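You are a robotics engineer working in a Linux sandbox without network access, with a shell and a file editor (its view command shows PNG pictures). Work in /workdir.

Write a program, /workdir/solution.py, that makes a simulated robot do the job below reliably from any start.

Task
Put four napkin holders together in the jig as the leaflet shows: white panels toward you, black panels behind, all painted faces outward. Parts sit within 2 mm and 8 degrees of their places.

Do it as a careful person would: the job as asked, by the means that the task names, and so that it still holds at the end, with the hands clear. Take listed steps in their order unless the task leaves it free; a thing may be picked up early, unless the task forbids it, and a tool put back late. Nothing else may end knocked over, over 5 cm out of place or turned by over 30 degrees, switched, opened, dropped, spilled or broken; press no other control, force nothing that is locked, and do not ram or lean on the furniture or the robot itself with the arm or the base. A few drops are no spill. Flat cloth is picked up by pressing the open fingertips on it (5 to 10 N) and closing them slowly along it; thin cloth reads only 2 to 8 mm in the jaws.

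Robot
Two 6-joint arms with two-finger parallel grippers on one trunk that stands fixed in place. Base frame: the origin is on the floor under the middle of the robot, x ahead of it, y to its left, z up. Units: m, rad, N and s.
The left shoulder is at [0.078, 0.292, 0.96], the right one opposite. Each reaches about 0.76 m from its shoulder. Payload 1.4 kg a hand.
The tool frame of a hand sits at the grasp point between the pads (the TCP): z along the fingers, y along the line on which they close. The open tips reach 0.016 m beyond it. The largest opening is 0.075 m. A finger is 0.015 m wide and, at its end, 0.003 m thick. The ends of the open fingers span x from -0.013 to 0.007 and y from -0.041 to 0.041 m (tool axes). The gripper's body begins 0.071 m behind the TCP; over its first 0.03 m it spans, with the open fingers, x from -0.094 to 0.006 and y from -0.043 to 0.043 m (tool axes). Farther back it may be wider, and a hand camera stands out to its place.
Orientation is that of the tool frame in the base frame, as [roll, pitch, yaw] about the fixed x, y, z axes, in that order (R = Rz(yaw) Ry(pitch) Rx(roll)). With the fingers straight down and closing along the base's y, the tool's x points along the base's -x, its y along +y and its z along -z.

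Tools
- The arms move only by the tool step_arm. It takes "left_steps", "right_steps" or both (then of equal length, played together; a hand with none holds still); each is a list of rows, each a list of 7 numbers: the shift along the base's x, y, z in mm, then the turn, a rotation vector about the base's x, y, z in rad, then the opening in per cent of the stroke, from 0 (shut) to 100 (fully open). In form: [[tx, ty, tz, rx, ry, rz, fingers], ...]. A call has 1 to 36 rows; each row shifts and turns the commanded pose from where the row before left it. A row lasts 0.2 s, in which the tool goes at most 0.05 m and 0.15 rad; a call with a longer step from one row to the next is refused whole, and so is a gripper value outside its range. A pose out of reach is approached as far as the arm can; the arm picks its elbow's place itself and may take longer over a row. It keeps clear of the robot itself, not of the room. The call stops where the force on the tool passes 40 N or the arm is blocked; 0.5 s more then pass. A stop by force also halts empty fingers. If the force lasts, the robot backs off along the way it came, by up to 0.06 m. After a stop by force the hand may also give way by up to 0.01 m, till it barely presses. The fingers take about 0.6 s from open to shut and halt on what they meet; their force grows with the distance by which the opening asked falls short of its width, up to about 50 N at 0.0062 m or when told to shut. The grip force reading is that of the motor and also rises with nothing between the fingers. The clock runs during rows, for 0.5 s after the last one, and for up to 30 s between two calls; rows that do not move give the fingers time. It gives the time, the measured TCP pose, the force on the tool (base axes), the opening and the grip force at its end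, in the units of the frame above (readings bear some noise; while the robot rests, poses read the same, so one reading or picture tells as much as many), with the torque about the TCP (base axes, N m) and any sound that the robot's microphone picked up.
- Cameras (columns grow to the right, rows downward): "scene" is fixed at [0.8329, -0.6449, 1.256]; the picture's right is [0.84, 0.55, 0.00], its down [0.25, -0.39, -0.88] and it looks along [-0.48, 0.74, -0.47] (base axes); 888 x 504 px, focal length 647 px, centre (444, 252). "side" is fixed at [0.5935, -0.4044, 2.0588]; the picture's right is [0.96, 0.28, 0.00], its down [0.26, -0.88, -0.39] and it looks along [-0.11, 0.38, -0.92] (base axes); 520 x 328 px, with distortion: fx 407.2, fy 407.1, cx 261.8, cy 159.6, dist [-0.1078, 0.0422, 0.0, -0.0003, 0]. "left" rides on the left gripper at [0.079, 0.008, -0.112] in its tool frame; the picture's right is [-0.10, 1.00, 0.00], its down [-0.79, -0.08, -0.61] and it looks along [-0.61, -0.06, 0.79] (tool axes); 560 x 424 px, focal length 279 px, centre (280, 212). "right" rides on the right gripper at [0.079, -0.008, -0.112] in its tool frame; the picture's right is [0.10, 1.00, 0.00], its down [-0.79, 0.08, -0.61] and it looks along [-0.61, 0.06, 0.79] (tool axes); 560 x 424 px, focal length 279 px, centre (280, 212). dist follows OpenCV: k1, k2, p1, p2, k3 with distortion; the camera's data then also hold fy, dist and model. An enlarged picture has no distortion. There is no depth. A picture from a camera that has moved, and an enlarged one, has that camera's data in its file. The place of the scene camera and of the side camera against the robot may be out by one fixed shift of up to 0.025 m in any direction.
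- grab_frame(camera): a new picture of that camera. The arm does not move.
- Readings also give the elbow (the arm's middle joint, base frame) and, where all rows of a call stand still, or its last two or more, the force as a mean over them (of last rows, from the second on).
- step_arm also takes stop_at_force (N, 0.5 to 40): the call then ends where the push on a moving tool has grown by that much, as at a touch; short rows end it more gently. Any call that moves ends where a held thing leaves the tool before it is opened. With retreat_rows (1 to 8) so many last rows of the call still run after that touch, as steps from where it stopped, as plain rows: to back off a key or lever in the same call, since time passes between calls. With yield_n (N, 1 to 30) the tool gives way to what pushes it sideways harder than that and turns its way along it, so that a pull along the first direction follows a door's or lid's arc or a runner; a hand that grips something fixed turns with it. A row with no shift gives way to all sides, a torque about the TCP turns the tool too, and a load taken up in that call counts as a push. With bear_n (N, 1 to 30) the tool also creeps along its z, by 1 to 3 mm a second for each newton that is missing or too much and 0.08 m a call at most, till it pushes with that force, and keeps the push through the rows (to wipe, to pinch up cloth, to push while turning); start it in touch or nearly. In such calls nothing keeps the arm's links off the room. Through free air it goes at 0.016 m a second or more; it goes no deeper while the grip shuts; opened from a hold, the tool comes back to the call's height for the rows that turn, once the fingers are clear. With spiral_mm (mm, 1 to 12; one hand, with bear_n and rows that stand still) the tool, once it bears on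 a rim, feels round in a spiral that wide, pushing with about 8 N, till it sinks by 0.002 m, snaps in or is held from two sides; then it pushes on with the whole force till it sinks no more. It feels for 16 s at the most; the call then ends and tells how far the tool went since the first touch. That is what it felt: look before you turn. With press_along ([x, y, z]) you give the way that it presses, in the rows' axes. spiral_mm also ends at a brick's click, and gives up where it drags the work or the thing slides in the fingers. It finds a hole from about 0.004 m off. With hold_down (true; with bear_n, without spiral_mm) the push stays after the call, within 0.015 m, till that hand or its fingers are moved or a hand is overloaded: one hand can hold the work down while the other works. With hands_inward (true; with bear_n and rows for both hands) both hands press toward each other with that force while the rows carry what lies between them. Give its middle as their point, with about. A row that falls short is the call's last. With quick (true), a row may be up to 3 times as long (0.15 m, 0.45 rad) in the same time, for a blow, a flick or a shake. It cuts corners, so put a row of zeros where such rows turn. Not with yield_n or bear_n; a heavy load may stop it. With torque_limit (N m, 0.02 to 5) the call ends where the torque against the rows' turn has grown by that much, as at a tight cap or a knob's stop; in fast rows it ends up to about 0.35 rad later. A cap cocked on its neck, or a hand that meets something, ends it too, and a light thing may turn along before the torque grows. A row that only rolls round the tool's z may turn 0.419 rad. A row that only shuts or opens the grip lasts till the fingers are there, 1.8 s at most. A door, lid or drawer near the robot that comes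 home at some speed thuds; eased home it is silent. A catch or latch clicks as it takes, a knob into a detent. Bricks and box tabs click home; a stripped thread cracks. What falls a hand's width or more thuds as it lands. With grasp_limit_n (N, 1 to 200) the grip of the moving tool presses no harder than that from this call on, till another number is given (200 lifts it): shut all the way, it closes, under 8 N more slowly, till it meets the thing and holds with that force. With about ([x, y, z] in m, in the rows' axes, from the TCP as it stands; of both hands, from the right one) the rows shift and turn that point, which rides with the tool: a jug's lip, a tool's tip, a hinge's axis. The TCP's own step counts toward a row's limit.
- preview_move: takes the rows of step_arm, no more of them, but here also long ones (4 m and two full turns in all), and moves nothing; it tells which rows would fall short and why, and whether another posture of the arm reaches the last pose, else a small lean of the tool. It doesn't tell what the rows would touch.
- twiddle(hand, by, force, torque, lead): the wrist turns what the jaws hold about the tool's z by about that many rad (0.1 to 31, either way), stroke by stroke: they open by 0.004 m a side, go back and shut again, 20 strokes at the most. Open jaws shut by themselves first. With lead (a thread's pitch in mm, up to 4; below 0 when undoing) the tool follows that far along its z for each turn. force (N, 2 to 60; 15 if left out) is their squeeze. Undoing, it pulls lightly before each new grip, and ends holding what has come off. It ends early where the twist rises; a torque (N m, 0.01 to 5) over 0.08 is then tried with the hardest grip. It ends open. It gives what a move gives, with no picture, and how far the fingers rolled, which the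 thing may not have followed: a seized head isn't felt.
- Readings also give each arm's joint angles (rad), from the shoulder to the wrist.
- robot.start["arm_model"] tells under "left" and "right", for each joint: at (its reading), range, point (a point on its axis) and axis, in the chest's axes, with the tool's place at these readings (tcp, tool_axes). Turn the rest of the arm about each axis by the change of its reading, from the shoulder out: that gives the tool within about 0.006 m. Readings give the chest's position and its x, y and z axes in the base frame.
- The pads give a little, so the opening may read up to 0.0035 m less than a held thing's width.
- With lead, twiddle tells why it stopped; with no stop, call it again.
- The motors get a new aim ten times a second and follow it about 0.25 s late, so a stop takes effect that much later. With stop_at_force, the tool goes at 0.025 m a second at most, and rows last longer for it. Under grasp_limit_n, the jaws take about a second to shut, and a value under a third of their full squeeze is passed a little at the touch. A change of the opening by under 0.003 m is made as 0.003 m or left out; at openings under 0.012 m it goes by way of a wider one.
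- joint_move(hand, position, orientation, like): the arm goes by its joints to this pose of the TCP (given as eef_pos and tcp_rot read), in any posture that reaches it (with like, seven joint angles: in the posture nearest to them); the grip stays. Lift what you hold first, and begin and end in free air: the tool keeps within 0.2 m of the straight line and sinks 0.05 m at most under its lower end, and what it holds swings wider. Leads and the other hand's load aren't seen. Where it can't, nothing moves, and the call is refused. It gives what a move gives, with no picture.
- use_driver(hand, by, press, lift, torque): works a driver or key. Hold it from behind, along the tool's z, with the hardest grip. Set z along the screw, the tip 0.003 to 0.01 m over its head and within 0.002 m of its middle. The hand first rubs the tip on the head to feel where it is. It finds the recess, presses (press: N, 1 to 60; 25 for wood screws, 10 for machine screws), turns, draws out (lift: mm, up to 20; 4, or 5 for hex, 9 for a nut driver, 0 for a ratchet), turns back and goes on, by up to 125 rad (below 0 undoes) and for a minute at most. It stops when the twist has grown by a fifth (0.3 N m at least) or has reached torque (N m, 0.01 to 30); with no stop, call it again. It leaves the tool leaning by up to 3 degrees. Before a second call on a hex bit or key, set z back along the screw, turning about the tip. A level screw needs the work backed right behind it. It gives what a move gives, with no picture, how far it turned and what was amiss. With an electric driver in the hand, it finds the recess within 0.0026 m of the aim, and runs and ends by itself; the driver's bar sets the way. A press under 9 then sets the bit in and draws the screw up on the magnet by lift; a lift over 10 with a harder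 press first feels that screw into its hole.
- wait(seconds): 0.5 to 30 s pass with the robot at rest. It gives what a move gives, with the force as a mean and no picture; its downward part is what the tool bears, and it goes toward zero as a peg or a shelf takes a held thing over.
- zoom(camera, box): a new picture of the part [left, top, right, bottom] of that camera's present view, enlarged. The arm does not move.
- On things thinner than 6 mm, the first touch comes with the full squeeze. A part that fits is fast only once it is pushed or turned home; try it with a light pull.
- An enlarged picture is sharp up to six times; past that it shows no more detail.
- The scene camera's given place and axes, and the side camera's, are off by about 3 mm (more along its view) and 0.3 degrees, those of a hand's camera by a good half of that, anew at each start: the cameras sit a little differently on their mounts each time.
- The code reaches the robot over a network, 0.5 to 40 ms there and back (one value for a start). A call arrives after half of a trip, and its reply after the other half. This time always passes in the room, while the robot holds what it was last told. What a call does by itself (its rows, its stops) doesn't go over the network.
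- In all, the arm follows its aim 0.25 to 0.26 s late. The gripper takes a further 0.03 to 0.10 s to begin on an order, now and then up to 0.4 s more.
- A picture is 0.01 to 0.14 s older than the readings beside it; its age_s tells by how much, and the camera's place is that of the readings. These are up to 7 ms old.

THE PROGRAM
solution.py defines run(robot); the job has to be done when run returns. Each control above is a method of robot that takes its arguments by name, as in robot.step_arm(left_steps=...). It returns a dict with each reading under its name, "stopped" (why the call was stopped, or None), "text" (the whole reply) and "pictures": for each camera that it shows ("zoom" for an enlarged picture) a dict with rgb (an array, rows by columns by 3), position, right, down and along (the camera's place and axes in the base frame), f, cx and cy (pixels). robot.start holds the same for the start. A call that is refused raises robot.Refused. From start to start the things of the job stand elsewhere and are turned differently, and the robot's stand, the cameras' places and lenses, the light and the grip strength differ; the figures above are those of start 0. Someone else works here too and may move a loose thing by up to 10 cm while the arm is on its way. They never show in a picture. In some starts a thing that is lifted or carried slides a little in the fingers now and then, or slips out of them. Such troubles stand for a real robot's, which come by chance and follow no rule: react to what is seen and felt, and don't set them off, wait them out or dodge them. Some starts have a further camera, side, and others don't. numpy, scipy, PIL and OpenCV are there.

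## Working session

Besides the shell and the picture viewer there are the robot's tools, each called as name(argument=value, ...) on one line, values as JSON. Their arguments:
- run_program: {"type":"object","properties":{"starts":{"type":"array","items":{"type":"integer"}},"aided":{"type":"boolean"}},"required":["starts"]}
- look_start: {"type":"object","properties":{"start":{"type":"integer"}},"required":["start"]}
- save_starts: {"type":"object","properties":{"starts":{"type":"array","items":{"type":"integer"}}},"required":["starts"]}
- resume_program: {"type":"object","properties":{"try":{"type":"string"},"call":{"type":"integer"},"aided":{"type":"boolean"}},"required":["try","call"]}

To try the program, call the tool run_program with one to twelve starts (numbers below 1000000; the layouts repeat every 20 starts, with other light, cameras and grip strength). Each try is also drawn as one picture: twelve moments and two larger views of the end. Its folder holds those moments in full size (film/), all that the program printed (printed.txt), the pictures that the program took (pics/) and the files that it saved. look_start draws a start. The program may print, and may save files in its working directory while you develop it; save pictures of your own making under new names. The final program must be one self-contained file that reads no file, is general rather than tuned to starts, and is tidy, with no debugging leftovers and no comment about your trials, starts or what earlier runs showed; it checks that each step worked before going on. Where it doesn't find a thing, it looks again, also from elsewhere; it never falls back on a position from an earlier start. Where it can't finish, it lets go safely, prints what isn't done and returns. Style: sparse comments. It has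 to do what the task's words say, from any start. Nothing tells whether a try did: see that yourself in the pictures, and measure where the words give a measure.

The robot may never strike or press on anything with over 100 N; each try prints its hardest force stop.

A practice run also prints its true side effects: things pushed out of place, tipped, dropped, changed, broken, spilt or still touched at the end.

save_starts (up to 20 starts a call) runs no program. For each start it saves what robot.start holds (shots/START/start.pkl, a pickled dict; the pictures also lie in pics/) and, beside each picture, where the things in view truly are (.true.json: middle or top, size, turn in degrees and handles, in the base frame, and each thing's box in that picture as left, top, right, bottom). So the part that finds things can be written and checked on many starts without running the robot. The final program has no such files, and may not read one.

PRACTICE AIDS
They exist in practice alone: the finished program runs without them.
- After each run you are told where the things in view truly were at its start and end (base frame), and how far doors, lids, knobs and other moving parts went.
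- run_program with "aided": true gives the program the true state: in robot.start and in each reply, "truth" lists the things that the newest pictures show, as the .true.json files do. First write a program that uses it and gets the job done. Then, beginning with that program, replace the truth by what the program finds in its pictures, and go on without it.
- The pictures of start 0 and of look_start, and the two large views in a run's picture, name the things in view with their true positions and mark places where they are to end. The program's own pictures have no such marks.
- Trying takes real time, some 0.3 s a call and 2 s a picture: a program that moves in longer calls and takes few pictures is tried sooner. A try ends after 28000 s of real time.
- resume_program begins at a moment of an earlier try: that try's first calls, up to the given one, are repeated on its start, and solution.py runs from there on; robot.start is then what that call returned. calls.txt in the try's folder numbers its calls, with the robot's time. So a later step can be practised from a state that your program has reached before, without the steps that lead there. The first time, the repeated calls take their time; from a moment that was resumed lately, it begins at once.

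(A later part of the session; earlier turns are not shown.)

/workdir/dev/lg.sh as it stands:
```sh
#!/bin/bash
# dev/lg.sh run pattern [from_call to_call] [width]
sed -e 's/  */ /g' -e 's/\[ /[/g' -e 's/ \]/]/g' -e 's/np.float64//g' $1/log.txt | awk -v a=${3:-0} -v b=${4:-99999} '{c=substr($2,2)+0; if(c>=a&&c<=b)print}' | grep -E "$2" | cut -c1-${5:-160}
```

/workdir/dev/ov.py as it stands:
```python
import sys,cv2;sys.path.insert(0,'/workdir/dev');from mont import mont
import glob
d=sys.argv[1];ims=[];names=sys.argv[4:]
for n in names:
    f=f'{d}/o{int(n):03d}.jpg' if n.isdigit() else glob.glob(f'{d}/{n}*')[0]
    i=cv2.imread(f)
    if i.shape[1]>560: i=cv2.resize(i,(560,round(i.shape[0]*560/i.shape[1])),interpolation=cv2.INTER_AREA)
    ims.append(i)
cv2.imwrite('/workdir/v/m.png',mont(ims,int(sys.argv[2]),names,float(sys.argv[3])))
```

```bash
cd /workdir; ls runs | tail; dev/lg.sh runs/022_start29 "." 110 150 200
```

```text
016_start14
017_start14
018_start14
019_start14
020_start14
021_start14
022_start22
022_start29
022_start31
022_start39
 232.4 c111 r 43 cmd [-63.9 462.6 -219. 11.7 -6.1 56.5] got [-59.8 465.1 -222.8 12.4 -6.6 56.2] F [1. 2. 0.] open 70.0 
 233.3 c112 r 2 cmd [-1.3 0. 0.1 -0.2 0.2 0.1] got [-1.3 0.4 -0.1 -0.1 0. 0.1] F [-1. -2. -1.] open 70.0 
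 233.3 c113 cam r113 0.96 334 [1.53 1.58 1.06 -0.28 -0. -0.1] o147
 233.3 c114 fit base ['r114z'] 0.95 323 moved [0.5 0.38 0.84 0.23 -0.1 -0.22] at [101.49 33.41 22.41 0.11 -0.26 83.21] o148
 233.3 c114 fit base ['r114z'] 0.87 293 moved [-0.14 -0.73 0.25 -0.06 0.06 0.08] at [101.41 33.74 21.66 -0.01 0.09 83.29] o149
 235.0 c115 r 2 cmd [-0.8 -0.3 -29.2 0.1 0.2 -0.] got [-0.6 -0.4 -27.2 -0.1 0.5 0.] F [1. 2. -0.] open 70.0 
 235.0 c116 cam r116 0.99 351 [-0.54 0.48 0.16 -0.11 0.05 0.24] o150
 235.0 c117 fit base ['r117z'] 0.87 316 moved [-0.1 -0.74 0.63 0.21 -0.14 -0.04] at [101.31 33. 22.28 0.06 -0.17 83.25] o151
 235.0 c117 fit base ['r117z'] 0.74 269 moved [-0.08 -0.7 0.33 0.1 -0. 0.02] at [101.28 33.31 21.86 0.08 -0.07 83.27] o152
 236.4 c118 r 1 cmd [0.1 -0.8 -1.3 0.3 -0.2 -0.2] got [-1.4 -2.2 -4.4 0.1 -0.2 0.] F [2. 6. -1.] open 70.0 
 236.4 c119 cam r119 0.98 341 [0.81 -0.05 -0.9 -0.13 0.08 -0.06] o153
 236.4 c120 fit base ['r120z'] 0.81 300 moved [0.02 -0.44 -0.32 0.01 -0.09 0.] at [101.3 32.87 21.54 0.02 -0.15 83.28] o154
 236.4 c120 fit base ['r120z'] 0.83 305 moved [0.01 -0.04 0.03 0.09 -0.04 0.01] at [101.31 32.82 21.57 0.04 -0.1 83.29] o155
 237.8 c121 r 1 cmd [0.5 0.4 3.3 0.3 -0.1 -0.2] got [1.3 2.5 5.7 0.5 -0.2 -0.3] F [1. 3. -0.] open 70.0 
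 237.8 c122 cam r122 0.97 356 [-0.04 0.4 0.46 0.08 0.04 -0.01] o156
 237.8 c123 fit base ['r123z'] 0.90 327 moved [0.12 0.45 0.03 0.07 0.02 0.] at [101.44 33.27 21.6 0.12 -0.14 83.29] o157
 237.8 c123 fit base ['r123z'] 0.93 336 moved [0.01 -0.13 0.01 0.09 -0.02 -0.03] at [101.45 33.14 21.61 0.06 -0.09 83.26] o158
 239.1 c124 r 1 cmd [-0.1 -1.4 -2.4 -0.1 -0. 0.] got [-1. -2.5 -4.6 -0.4 0.1 -0.1] F [2. 3. -0.] open 70.0 
 239.1 c125 cam r125 0.97 345 [0.31 -0.31 -0.04 -0.07 0.04 0.05] o159
 239.1 c126 fit base ['r126z'] 0.82 302 moved [-0.13 -0.2 -0.18 -0.05 -0.05 -0.01] at [101.31 32.94 21.43 -0.02 -0.09 83.25] o160
 239.1 c126 fit base ['r126z'] 0.89 326 moved [-0.01 0.04 0.04 0.06 -0.03 0.02] at [101.31 32.97 21.47 0.03 -0.07 83.27] o161
 240.8 c127 r 3 cmd [0.3 0.6 -14.1 0.1 -0.1 0.] got [0.4 1.2 -11.2 0.3 -0. 0.1] F [0. -0. 1.] open 70.0 {'stop_at_force': 20}
 240.8 c128 cam r128 0.97 344 [0.11 0.52 0.95 0.1 0.02 -0.02] o162
 240.8 c129 fit base ['r129z'] 0.75 282 moved [0.03 0.22 -0.15 0.08 0.05 0.09] at [101.34 33.19 21.31 0.13 -0.09 83.36] o163
 240.8 c129 fit base ['r129z'] 0.74 277 moved [0.02 0.21 -0.12 0.07 -0. -0.] at [101.34 33.01 21.44 0.05 -0.05 83.36] o164
 242.2 c130 r 1 cmd [0.1 -0.6 -4. -0.1 -0. 0.] got [0.3 -1.4 -4.1 -0.1 0. -0.1] F [-1. 2. 4.] open 70.0 {'stop_at_force': 20}
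 242.2 c131 cam r131 0.97 335 [-0.51 0.12 -0.32 -0.1 0.01 0.07] o165
 242.2 c132 fit base ['r132z'] 0.74 269 moved [0.07 0.04 -0.02 0. 0.01 -0.06] at [101.41 33.05 21.42 0.06 -0.04 83.29] o166
 242.2 c132 fit base ['r132z'] 0.76 276 moved [0.01 0.02 -0.03 0.05 -0.01 -0.03] at [101.42 33.07 21.39 0.03 -0.05 83.27] o167
 244.2 c133 r 3 cmd [0. 0. 0. 0. 0. 0.] got [0.3 -0. -0.2 -0.1 -0. 0.] F [-1. -3. 1.] open 48.8 
 245.7 c134 r 5 cmd [-0. -0.1 18. -0. 0. -0.] got [-0.3 0.5 15.5 -0.1 -0. 0.] F [2. 4. -1.] open 48.8 
 246.7 c135 r 2 cmd [0.3 -0.6 29.4 0.1 0. -0.] got [0.3 -1.1 28.9 -0. 0. -0.] F [-1. -2. -1.] open 48.8 
 246.7 c136 fit base ['r136z'] 0.55 165 moved [-0.11 -0.43 0.07 -0.18 0.1 0.08] at [101.15 32.08 65.85 -0.09 0.21 83.4] o168
 246.7 c136 fit base ['r136z'] 0.54 161 moved [-0.1 -0.48 0.1 -0.19 0.12 0.09] at [101.16 32.03 65.88 -0.1 0.24 83.41] o169
 246.7 c136 SETBACK the base part is not to be made out in the hand
 246.7 c137 fit base ['r137z'] 0.53 158 moved [-0.09 -0.5 0.1 -0.22 0.1 0.06] at [101.16 32.01 65.88 -0.13 0.24 83.38] o170
 246.7 c137 fit base ['r137z'] 0.55 163 moved [-0.11 -0.5 0.1 -0.21 0.13 0.1] at [101.15 32.01 65.88 -0.1 0.26 83.42] o171
 246.7 c137 SETBACK the base part is not to be made out in the hand
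 246.7 c138 fit base ['r138z'] 0.55 164 moved [-0.1 -0.49 0.09 -0.21 0.11 0.08] at [101.15 32.03 65.87 -0.11 0.24 83.4] o172
 246.7 c138 fit base ['r138z'] 0.57 171 moved [-0.12 -0.32 -0.01 -0.15 0.1 0.07] at [101.13 32.19 65.77 -0.07 0.19 83.39] o173
 246.7 c138 SETBACK the base part is not to be made out in the hand
 246.7 c139 fit base ['r139z'] 0.55 165 moved [-0.11 -0.47 0.08 -0.2 0.13 0.1] at [101.14 32.04 65.86 -0.1 0.25 83.42] o174
 246.7 c139 fit base ['r139z'] 0.54 163 moved [-0.11 -0.49 0.09 -0.21 0.12 0.09] at [101.15 32.02 65.87 -0.1 0.25 83.41] o175
 246.7 c139 SETBACK the base part is not to be made out in the hand
 246.7 c140 fit base ['r140z'] 0.54 162 moved [-0.1 -0.5 0.1 -0.21 0.12 0.09] at [101.15 32.01 65.89 -0.1 0.25 83.41] o176
 246.7 c140 fit base ['r140z'] 0.54 162 moved [-0.11 -0.48 0.08 -0.2 0.13 0.09] at [101.15 32.04 65.87 -0.1 0.25 83.41] o177
 246.7 c140 SETBACK the base part is not to be made out in the hand
 246.7 c141 fit base ['r141z'] 0.54 162 moved [-0.1 -0.51 0.11 -0.21 0.12 0.08] at [101.15 32. 65.89 -0.11 0.25 83.4] o178
 246.7 c141 fit base ['r141z'] 0.54 163 moved [-0.09 -0.46 0.08 -0.19 0.12 0.08] at [101.17 32.05 65.86 -0.09 0.23 83.4] o179
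 246.7 c141 SETBACK the base part is not to be made out in the hand
 246.7 c142 fit base ['r142z'] 0.54 163 moved [-0.06 -0.33 -0.01 -0.14 0.13 0.1] at [101.19 32.18 65.78 -0.05 0.21 83.42] o180
 246.7 c142 fit base ['r142z'] 0.54 162 moved [-0.07 -0.37 0.02 -0.16 0.13 0.1] at [101.18 32.14 65.81 -0.06 0.22 83.42] o181
 246.7 c142 SETBACK the base part is not to be made out in the hand
 246.7 c143 fit base ['r143z'] 0.53 160 moved [-0.1 -0.5 0.11 -0.21 0.11 0.08] at [101.15 32.01 65.89 -0.11 0.24 83.4] o182
 246.7 c143 fit base ['r143z'] 0.54 161 moved [-0.09 -0.48 0.09 -0.2 0.12 0.08] at [101.16 32.03 65.87 -0.1 0.24 83.4] o183
 246.7 c143 SETBACK the base part is not to be made out in the hand
 246.7 c144 fit base ['r144z'] 0.55 164 moved [-0.09 -0.48 0.09 -0.2 0.12 0.08] at [101.16 32.03 65.87 -0.1 0.24 83.4] o184
 246.7 c144 fit base ['r144z'] 0.55 164 moved [-0.1 -0.51 0.11 -0.21 0.12 0.08] at [101.15 32. 65.89 -0.11 0.25 83.4] o185
 246.7 c144 SETBACK the base part is not to be made out in the hand
 246.7 c145 fit base ['r145z'] 0.55 165 moved [-0.1 -0.5 0.1 -0.21 0.11 0.08] at [101.15 32.01 65.88 -0.11 0.24 83.4] o186
 246.7 c145 fit base ['r145z'] 0.57 171 moved [-0.12 -0.34 0. -0.15 0.09 0.06] at [101.14 32.17 65.78 -0.08 0.18 83.38] o187
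 246.7 c145 SETBACK the base part is not to be made out in the hand
 246.7 c146 fit base ['r146z'] 0.55 165 moved [-0.08 -0.34 0. -0.14 0.14 0.12] at [101.17 32.17 65.79 -0.04 0.22 83.44] o188
 246.7 c146 fit base ['r146z'] 0.54 161 moved [-0.1 -0.51 0.11 -0.21 0.12 0.08] at [101.15 32. 65.89 -0.11 0.25 83.4] o189
 246.7 c146 SETBACK the base part is not to be made out in the hand
 246.7 c147 fit base ['r147z'] 0.55 164 moved [-0.08 -0.44 0.06 -0.2 0.11 0.07] at [101.17 32.07 65.84 -0.11 0.23 83.39] o190
 246.7 c147 fit base ['r147z'] 0.55 164 moved [-0.1 -0.5 0.1 -0.21 0.12 0.08] at [101.15 32.01 65.88 -0.11 0.26 83.4] o191
 246.7 c147 SETBACK the base part is not to be made out in the hand
 246.7 c147 CHECKPOINT
 246.7 c147 LAY_DOWN right 
 259.2 c148 r 33 cmd [-122.9 -165.8 -4. -11.8 -5.4 83.4] got [-124.3 -162.6 -2.1 -10.2 -6.7 83.9] F [0. 2. -0.] open 48.8 
 259.2 c149 cam r149 0.98 265 [0.63 1.23 -0.26 -0.01 -0.11 -0.19] o192
 262.0 c150 r 8 cmd [-0.7 -1. -44.1 0. 0.1 0.3] got [-1.3 -2.2 -42.3 -0.1 0.2 0.3] F [-1. -3. 0.] open 48.8 {'stop_at_force': 20}
```

```bash
cd /workdir; python3 dev/ov.py runs/022_start29 2 1.4 157 168; ls runs/022_start29 | head -20; ls runs/022_start29/pics | sed -n 1,5p
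```

```text
calls.txt
film
film.png
k0035.pkl
k0053.pkl
k0090.pkl
k0105.pkl
k0147.pkl
log.txt
o001.jpg
o002.jpg
o003.jpg
o004.jpg
o005.jpg
o006.jpg
o007.jpg
o008.jpg
o009.jpg
o010.jpg
o011.jpg
000_left.json
000_left.png
000_right.json
000_right.png
000_scene.json
```

View /workdir/v/m.png

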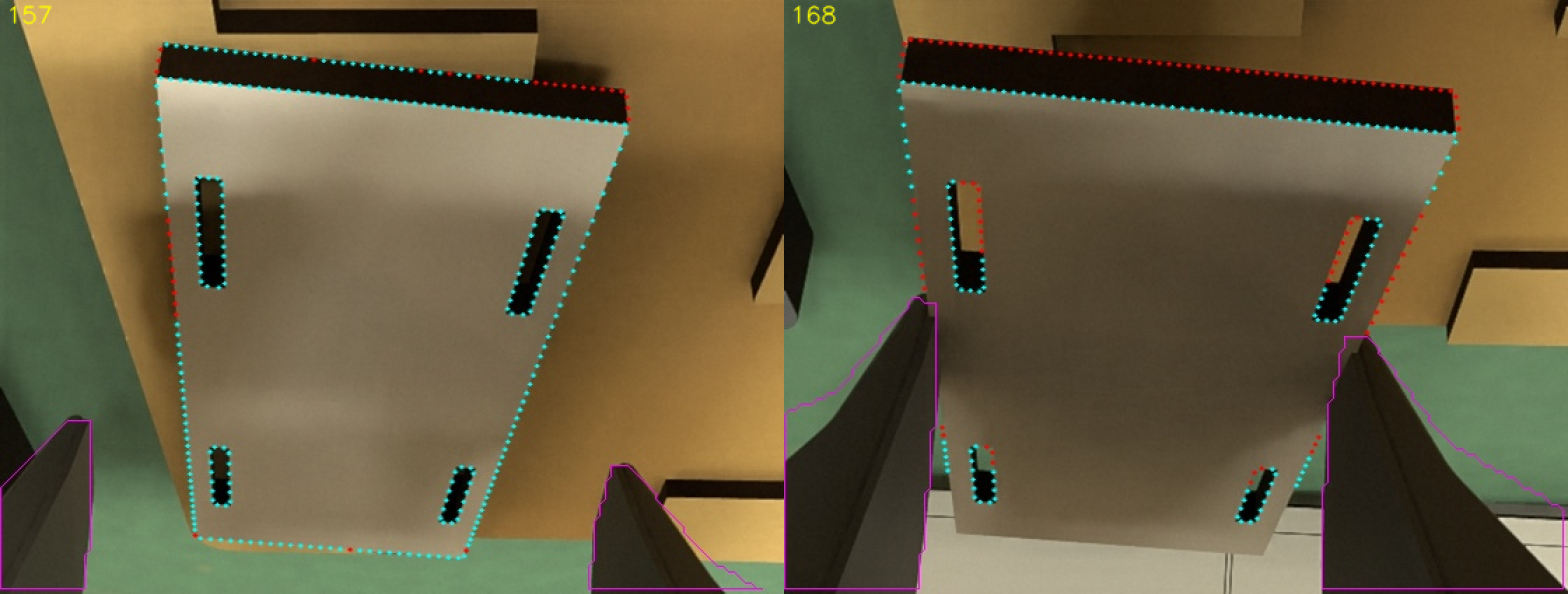

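```bash
cd /workdir; dev/lg.sh runs/022_start31 "." 125 142 190; echo; dev/lg.sh runs/022_start31 "LOOK|cmd|SETB|HOLD|INS|FINAL" 195 275 150
```

```text
 219.7 c125 cam r125 0.98 217 [-2.1 -0.55 -0.44 -0.01 0.24 0.14] o132
 219.7 c126 fit base ['r126z'] 0.83 237 moved [0.23 1.36 -0.41 -0.86 -0.36 -0.11] at [397.35 41.28 16.69 -11.54 -12.82 82.71] o133
 219.7 c126 fit base ['r126z'] 0.83 237 moved [-0.05 -0.42 0.18 0.04 0.01 0.01] at [397.38 41.48 16.62 -11.5 -12.84 82.72] o134
 221.4 c127 r 3 cmd [1.4 -0.1 -30.2 -0.8 -0.2 -0.2] got [0.3 -0.4 -34.3 -1. 0.3 -0.1] F [-4. -3. 1.] open 61.8 
 221.4 c128 cam r128 0.81 173 [-1.25 -1.23 -2.36 -0.17 0.3 0.02] o135
 221.4 c129 fit base ['r129z'] 0.87 187 moved [-1.64 -1.41 -5.47 -0.47 0.44 -0.03] at [395.74 40.07 11.14 -11.57 -12.13 82.78] o136
 221.4 c129 fit base ['r129z'] 0.22 59 moved [0.38 2.19 -0.04 -0.34 -0.02 -4.28] at [393.67 23.04 15.6 -12.19 -11.36 78.58] o137
 222.9 c130 r 2 cmd [-0.4 -19.8 6.4 -0.1 -0.4 -0.2] got [-0.3 -18.4 10.9 0.6 -0.8 -0.1] F [3. 5. -1.] open 61.8 
 222.9 c131 cam r131 0.96 173 [3.82 6.12 11.34 1.69 -1.26 0.06] o138
 222.9 c132 fit base ['r132z'] 0.17 50 moved [5.09 1.08 6.83 8.95 -2.12 1.37] at [398.38 21.93 22.48 -5.66 -20.44 82.62] o139
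 222.9 c132 fit base ['r132z'] 0.81 189 moved [7.44 21.17 9.81 1.48 -0.97 -0.05] at [400.73 42.02 25.46 -11.06 -13.98 82.46] o140
 224.3 c133 r 2 cmd [1.9 13.3 -11.8 -1. 0.5 -0.2] got [0.6 8.7 -19.8 -2. 1.3 0.1] F [-3. -4. 2.] open 61.8 
 224.3 c134 cam r134 0.94 231 [-2.59 -4.97 -8.7 -1.15 0.95 -0.03] o141
 224.3 c135 fit base ['r135z'] 0.18 35 moved [0.71 0.39 -10.35 -4.84 1.1 -3.66] at [401.44 42.41 15.11 -14.54 -9.18 79.55] o142
 224.3 c135 fit base ['r135z'] 0.16 30 moved [-1.2 0.91 4.79 -5.49 1.49 -1.66] at [399.53 42.93 30.25 -14.61 -8.62 81.64] o143
 224.3 c135 SETBACK a base part is no longer where it was
 226.8 c136 r 6 cmd [-0.3 -0.4 45. 0. -0. -0.] got [1.5 1.4 47.1 0.3 -0.3 0.1] F [3. 3. -1.] open 61.8 
 232.2 c137 r 24 cmd [-39.7 1.7 52.3 -35. -43.4 45.4] got [-37.9 1.3 53.5 -33.9 -42.3 47.2] F [4. 5. -0.] open 61.8 
 233.1 c138 r 2 cmd [-0.5 1.3 1.5 -0.2 0.1 0.6] got [-0.5 1.8 3.7 -0.2 -0.2 0.7] F [-4. -6. -1.] open 61.8 
 233.1 c139 cam r139 0.62 169 [-1.69 1.14 1.84 -0.05 -0.17 0.05] o144
 233.1 c139 fit base ['r139'] 0.00 0 moved [0. 0. 0. 0. 0. 0.] at [-72.76 123.35 6.82 0. 0. 3.52] o145
 233.1 c139 fit base ['r139'] 0.00 0 moved [0. 0. 0. 0. 0. 0.] at [-72.76 123.35 6.82 0. 0. 3.52] o146
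 233.1 c139 fit base ['r139'] 1.00 114 moved [-1.76 -4.46 8.54 1.03 -14.99 -1.81] at [397.42 40.74 16.54 -10.24 -12.84 82.66] o147
 233.1 c139 fit base ['r139'] 1.00 114 moved [-0.04 -0.11 0.54 0.08 -0.58 -0.03] at [397.38 40.63 17.07 -10.6 -13.37 82.58] o148
 233.1 c139 fit base ['r139'] 1.00 114 moved [-0.02 -0.07 -0.01 -0.02 0. -0.02] at [397.35 40.42 17.31 -10.61 -13.35 82.56] o149
 233.1 c139 CHOOSE base [397.35 40.42 17.31 -10.61 -13.35 82.56] [(40.7), (-35.3)] ('right', array([-39.41, 0. , 11.01, 0. , 134.5 , 0.]), array([24.67]))
 233.1 c139 CHECKPOINT
 233.1 c139 PICK right base 
 239.4 c140 r 24 cmd [39.4 3.4 -63.9 36.9 44. -45.1] got [40.2 3.4 -63.6 36. 42.6 -47.] F [0. -0. 1.] open 61.8 
 239.4 c141 cam r141 0.97 217 [-2.62 1.65 -0.4 -0.08 0.2 0.32] o150
 239.4 c142 fit base ['r142z'] 0.83 238 moved [-0.02 0.1 -0.86 -0.91 -0.19 -0.01] at [397.33 40.53 16.45 -11.5 -12.85 82.67] o151
 239.4 c142 fit base ['r142z'] 0.82 237 moved [-0.01 0.09 -0.05 0.01 0. 0.01] at [397.32 40.62 16.4 -11.49 -12.86 82.68] o152

 306.4 c195 l 5 cmd [-0. 0. 18.1 0. 0. 0.] got [0.7 -0.1 16. -0. -0. 0.] F [0. -1. -0.] open 48.8 
 307.3 c196 l 2 cmd [-0.7 0.1 29.1 0. 0. -0.] got [-0.5 -1.4 29.1 -0. 0. -0.1] F [1. 1. -1.] open 48.8 
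 307.3 c197 HOLD left [-1.82 0.01 11.49 179.68 -0.3 -9.66] [0.24 inf]
 307.3 c197 INSERT left base
 310.4 c198 l 12 cmd [53.7 6.6 16.4 -7.5 -1.9 -10.9] got [55. 6.4 18.6 -7.3 -1.9 -10.8] F [-1. -1. -0.] open 48.8 
 314.1 c199 l 16 cmd [27.8 174.1 -6.8 7. 1.8 11.1] got [29.3 175. -8.2 7. 2. 11.4] F [1. -0. 0.] open 48.8 
 314.1 c201 LOOK err [1.22 -2.71 44.69 -0.44 -0.06 0.05]
 316.0 c202 l 3 cmd [-0.7 2.3 -30.8 0.3 0. -0.] got [-1.3 2.5 -29.3 0. 0.1 0.] F [-0. -1. 1.] open 48.8 
 316.0 c203 LOOK err [0.08 -0.34 16.07 -0.4 0.09 0.02]
 317.4 c204 l 2 cmd [-1.4 0.8 -4.9 5.4 2.5 -0.1] got [-0.4 1.3 -6.4 5.9 2.5 -0.3] F [-3. -1. 1.] open 48.8 
 317.4 c205 LOOK err [-1.39 3.09 9.65 5.56 2.46 -0.12]
 318.6 c206 l 1 cmd [-0.5 -0.8 1.2 -0.4 0. 0.2] got [-0.2 -1. 0.5 -0.4 0.1 0.2] F [3. 1. -1.] open 48.8 
 318.6 c207 LOOK err [-1.48 2.25 10.31 5.23 2.69 0.08]
 319.8 c208 l 1 cmd [-0.5 -0.3 0.6 -0.1 -0.1 0.] got [-1.1 0.4 -0.1 0. 0.1 0.1] F [2. 1. -1.] open 48.8 
 319.8 c209 LOOK err [-2.81 1.85 9.43 5.17 2.89 0.09]
 320.9 c210 l 1 cmd [0.3 -0. 1.4 -0.1 -0.3 0.] got [-0.3 -0.5 1.3 -0.2 -0.3 0.] F [-3. -2. -0.] open 48.8 
 320.9 c211 LOOK err [-3.49 0.94 10.78 4.84 2.68 0.03]
 325.8 c212 l 20 cmd [3.1 -0. -12.6 -4.8 -2.8 0.1] got [2.3 -0.6 -8.5 -4.8 -2.3 0.3] F [3. 1. 7.] open 48.8 
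 325.8 c213 LOOK err [0.46 -0.67 3.7 0.09 1.89 0.21]
 327.6 c214 l 4 cmd [-0. -0. 16. 0. -0. 0.] got [0.5 1.2 11.5 0.1 -0.5 -0.] F [2. -0. -1.] open 48.8 
 327.6 c215 LOOK err [0.45 0.49 13.08 0.21 1.58 0.17]
 328.8 c216 l 1 cmd [-0.4 -0.3 0.4 -0.1 -1.6 -0.1] got [-0.1 -0.5 0.8 -0.3 -1.3 -0.3] F [2. 0. -2.] open 48.8 
 328.8 c217 LOOK err [0.74 -0.07 14.39 -0.15 0.16 -0.25]
 330.2 c218 l 2 cmd [0.7 0.7 -3.6 5.2 -2.6 -0.] got [-0. 1.1 -2.1 4.9 -3. -0.1] F [2. 0. -2.] open 48.8 
 330.2 c219 LOOK err [0.58 2.89 12.25 4.76 -2.71 -0.17]
 331.5 c220 l 1 cmd [1.2 -0.7 -0.6 0.2 0.1 0.] got [0.6 -0.8 -0.3 -0. -0. -0.1] F [-1. -0. 0.] open 48.8 
 331.5 c221 LOOK err [1.3 2.8 12.26 4.88 -2.87 -0.14]
 332.8 c222 l 1 cmd [0.6 -0.7 -0.5 0.1 0.3 0.] got [1.1 -1.1 0.1 -0. -0.1 0.1] F [-3. -1. 1.] open 48.8 
 332.8 c223 LOOK err [2.22 1.72 12.69 4.89 -2.69 -0.08]
 334.0 c224 l 1 cmd [0. 0. -0.9 0.1 0.1 -0.] got [1.1 -0.4 -0.9 0.1 0.3 0.3] F [-2. -0. -0.] open 48.8 
 334.0 c225 LOOK err [3.42 1.29 11.6 4.87 -2.7 0.2]
 339.0 c226 l 20 cmd [-3. -0.6 -12.9 -4.9 2.7 -0.1] got [-2.2 0.7 -8.8 -4.2 2.8 0.] F [-3. -1. 8.] open 48.8 
 339.0 c227 LOOK err [1.3 0.76 4.18 1.07 -0.3 0.]
 340.9 c228 l 4 cmd [0. 0. 16. 0. -0. -0.] got [-1. 0.6 8.9 -0.1 0.2 -0.1] F [-0. 0. -3.] open 48.8 
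 340.9 c229 LOOK err [-0.26 0.25 11.23 0.93 0.07 -0.25]
 342.1 c230 l 1 cmd [0.1 -0.1 2.5 -0.9 -0.1 0.2] got [0.1 -1.2 2.3 -1.2 -0.2 0.1] F [-2. -1. -1.] open 48.8 
 342.1 c231 LOOK err [-0.05 -0.85 13.59 -0.52 -0.15 -0.17]
 343.5 c232 l 2 cmd [1.5 1.3 -2.6 5.6 -2.3 -0.1] got [1.8 1.5 -0.4 5.5 -2.3 -0.1] F [2. 0. -1.] open 48.8 
 343.5 c233 LOOK err [1.69 2.32 12.85 4.78 -2.56 -0.22]
 344.7 c234 l 1 cmd [0.3 -0.3 -1.1 0.1 0. 0.1] got [0.5 -0.9 -1. -0.1 -0.1 -0.1] F [-2. 0. -1.] open 48.8 
 344.7 c235 LOOK err [2.1 1.69 12.77 4.74 -2.59 -0.21]
 345.9 c236 l 1 cmd [0.1 0. -1. 0.2 0.1 0.1] got [0.3 0.4 -0.2 -0. -0.1 -0.] F [-0. 0. -1.] open 48.8 
 345.9 c237 LOOK err [2.76 1.91 12.68 4.73 -2.71 -0.21]
 347.1 c238 l 1 cmd [-0.3 -0.1 -0.9 0.2 0.1 0.1] got [-0.1 -0.6 -0.2 0.6 0.2 -0.1] F [-1. -0. 0.] open 48.8 
 347.1 c239 LOOK err [2.77 1.95 12.09 5.41 -2.68 -0.27]
 352.3 c240 l 21 cmd [-2.4 -1.1 -13.3 -5.5 2.6 0.4] got [-1.8 -0.1 -10.7 -5.3 2.1 1.] F [-4. -2. 4.] open 48.8 
 352.3 c241 LOOK err [0.88 0.02 2.21 0.23 -2.2 0.42]
 354.2 c242 l 4 cmd [-0. -0. 16. 0. -0. -0.] got [-0. -0.6 9.6 -0.1 0.5 -0.2] F [-1. 1. -1.] open 48.8 
 354.2 c243 LOOK err [-0.15 -0.37 10.59 0.07 -1.62 0.33]
 355.5 c244 l 1 cmd [0.2 0.2 3.4 -0.1 1.6 -0.2] got [1.4 -0.4 5.6 -0.1 1.6 -0.3] F [-3. -0. 1.] open 48.8 
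 355.5 c245 LOOK err [1.01 -0.33 16.65 -0.34 -0.26 0.05]
 356.9 c246 l 2 cmd [0.6 0.8 -6. 5.4 -2.2 -0.2] got [-0.4 1.1 -4.9 5. -2.3 -0.2] F [5. 1. -1.] open 48.8 
 356.9 c247 LOOK err [0.49 1.92 10.72 4.76 -2.35 -0.13]
 358.2 c248 l 1 cmd [1.2 -0.1 0.3 0.1 -0.1 0.] got [0.4 -0.2 -0.4 -0. -0. -0.] F [-3. 0. 0.] open 48.8 
 358.2 c249 LOOK err [0.91 1.52 11.16 4.84 -2.24 -0.15]
 363.1 c250 l 20 cmd [-0.6 -0.7 -12.5 -4.9 2.2 0.2] got [-0.1 -0.5 -9.2 -4.4 2.1 0.3] F [-3. -1. 4.] open 48.8 
 363.1 c251 LOOK err [0.81 -0.47 2.61 0.58 -2.11 -0.01]
 365.0 c252 l 4 cmd [-0. -0. 16. 0. -0. -0.] got [-0.1 0.5 11.2 -0.1 0.2 -0.] F [-1. -1. -1.] open 48.8 
 365.0 c253 LOOK err [0.55 -0.68 12.19 0.38 -1.72 0.01]
 365.0 c253 SETBACK the base part does not go in
 367.1 c254 l 6 cmd [-0.2 -0.1 45.1 0. -0. -0.] got [0. 0.4 44.7 0. -0. 0.] F [-0. -1. -2.] open 48.8 
 367.1 c255 HOLD left [-2.28 0.05 11.21 179.65 0.22 -5.94] [0.27 inf]
 367.1 c255 INSERT left base
 368.5 c256 l 3 cmd [-0.2 0.4 -11.9 -0.5 1.8 -0.] got [1.8 -0.1 -9.9 -0.4 1.5 -0.1] F [-3. -0. 0.] open 48.8 
 368.5 c258 LOOK err [1.97 -0.02 47.67 0.13 -0.43 0.02]
 370.4 c259 l 3 cmd [-1.3 0. -33.7 -0.1 0.3 -0.] got [-2. -0.5 -33.5 0.1 0.4 0.] F [-2. -1. 1.] open 48.8 
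 370.4 c260 LOOK err [-0.54 -0.42 14.39 0.12 0.05 0.02]
 371.7 c261 l 2 cmd [1.9 -0.3 -2.6 -5.1 -2.7 0.2] got [1.6 1.1 -2.9 -5.2 -2.3 0.1] F [-1. -1. 1.] open 48.8 
 371.7 c262 LOOK err [1.86 -0.74 11.22 -4.93 -2.07 0.01]
 376.7 c263 l 20 cmd [-1.5 -0.1 -13.5 4.9 2.2 -0.1] got [-0.7 -1.4 -9.9 4.6 1.7 -0.2] F [-3. -0. 6.] open 48.8 
 376.7 c264 LOOK err [0.47 -0.21 2.18 -0.16 -2.35 -0.12]
 378.6 c265 l 4 cmd [0. 0. 16. 0. -0. -0.] got [0.1 0.4 11.9 -0.1 0.1 0.1] F [4. 1. -1.] open 48.8 
 378.6 c266 LOOK err [0.65 -0.35 11.53 -0.05 -2.19 0.08]
 379.8 c267 l 1 cmd [-0.2 0.2 2.3 -0. 2.2 -0.1] got [-0.2 0.1 3.1 0.2 2.3 -0.1] F [-3. -1. 0.] open 48.8 
 379.8 c268 LOOK err [0.21 0.02 16. 0.27 0.02 -0.07]
 381.2 c269 l 2 cmd [1.1 0.6 -5.3 4.8 -2.5 -0.1] got [0.2 0.1 -6.2 4.7 -2.4 0.2] F [4. 1. -0.] open 48.8 
 381.2 c270 LOOK err [0.1 0.43 9.46 4.78 -2.1 0.13]
 382.4 c271 l 1 cmd [1.6 0.8 1.4 0.1 -0.3 -0.2] got [1.1 0.2 1.7 0.1 -0.2 -0.2] F [-0. 0. -2.] open 48.8 
 382.4 c272 LOOK err [1.41 1.19 10.94 4.83 -2.29 0.11]
 387.4 c273 l 20 cmd [-1. -0.4 -12.4 -4.9 2.2 -0.] got [-1. 0.8 -10.5 -4.1 2.3 0.1] F [-2. -1. 0.] open 48.8 
 387.4 c274 LOOK err [0.37 -0.16 1.09 0.92 0.65 -0.]
 389.1 c275 l 3 cmd [0. 0. 0. 0. 0. 0.] got [1.2 0.5 -0.7 -0.4 -0.1 -0.3] F [0. -0. 1.] open 58.8 
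```

```bash
cd /workdir; for r in runs/015* runs/022*; do echo $r; dev/lg.sh $r " [lr] (19|2[0-9]) cmd \[[-0-9. ]* -1[0-9]\.[0-9]* -?[3-6]\.|INSERT.*base" 0 9999 130 | awk '/INSERT/{printf "\n"; next}{printf "%s:%s/%s ", $2,$8,$15}'; echo; done; python3 dev/ov.py runs/022_start31 3 0.9 132 135 138 141 136 142
```

```text
runs/015_start14

c59:-12.5/-10.6 
c94:-12.8/-10.2 
c131:-12.1/-10. 
c255:-10.8/-10. c563:-11.6/-11.1 
runs/015_start18

c65:-13.2/-10.4 c73:-12.9/-10.5 
c109:-12.7/-11.2 
c144:-12.8/-9.8 c152:-14.6/-11.9 
c230:-13.3/-11.3 
runs/022_start22

c55:-13.6/-9.3 c65:-13.4/-10.4 c75:-13.7/-10.5 
c111:-15.2/-8.3 c125:-13.2/-8.2 
c201:-13.6/-10.7 
c318:-12.7/-9.8 
runs/022_start29

c65:-13.9/-8.4 c77:-13.6/-7.9 c85:-12.3/-10.8 
runs/022_start31

c65:-13.8/-10.5 
c103:-14.3/-9.6 c113:-13.8/-11.1 
c212:-12.6/-8.5 c226:-12.9/-8.8 c240:-13.3/-10.7 c250:-12.5/-9.2 
c263:-13.5/-9.9 c273:-12.4/-10.5 
c321:-12.2/-7.3 c333:-12./-11. 
runs/022_start39

c57:-11.9/-10.3 
c93:-14.7/-12.4 
c128:-13.1/-7.7 c140:-13.9/-11.9 
c319:-12.4/-10.3 
```

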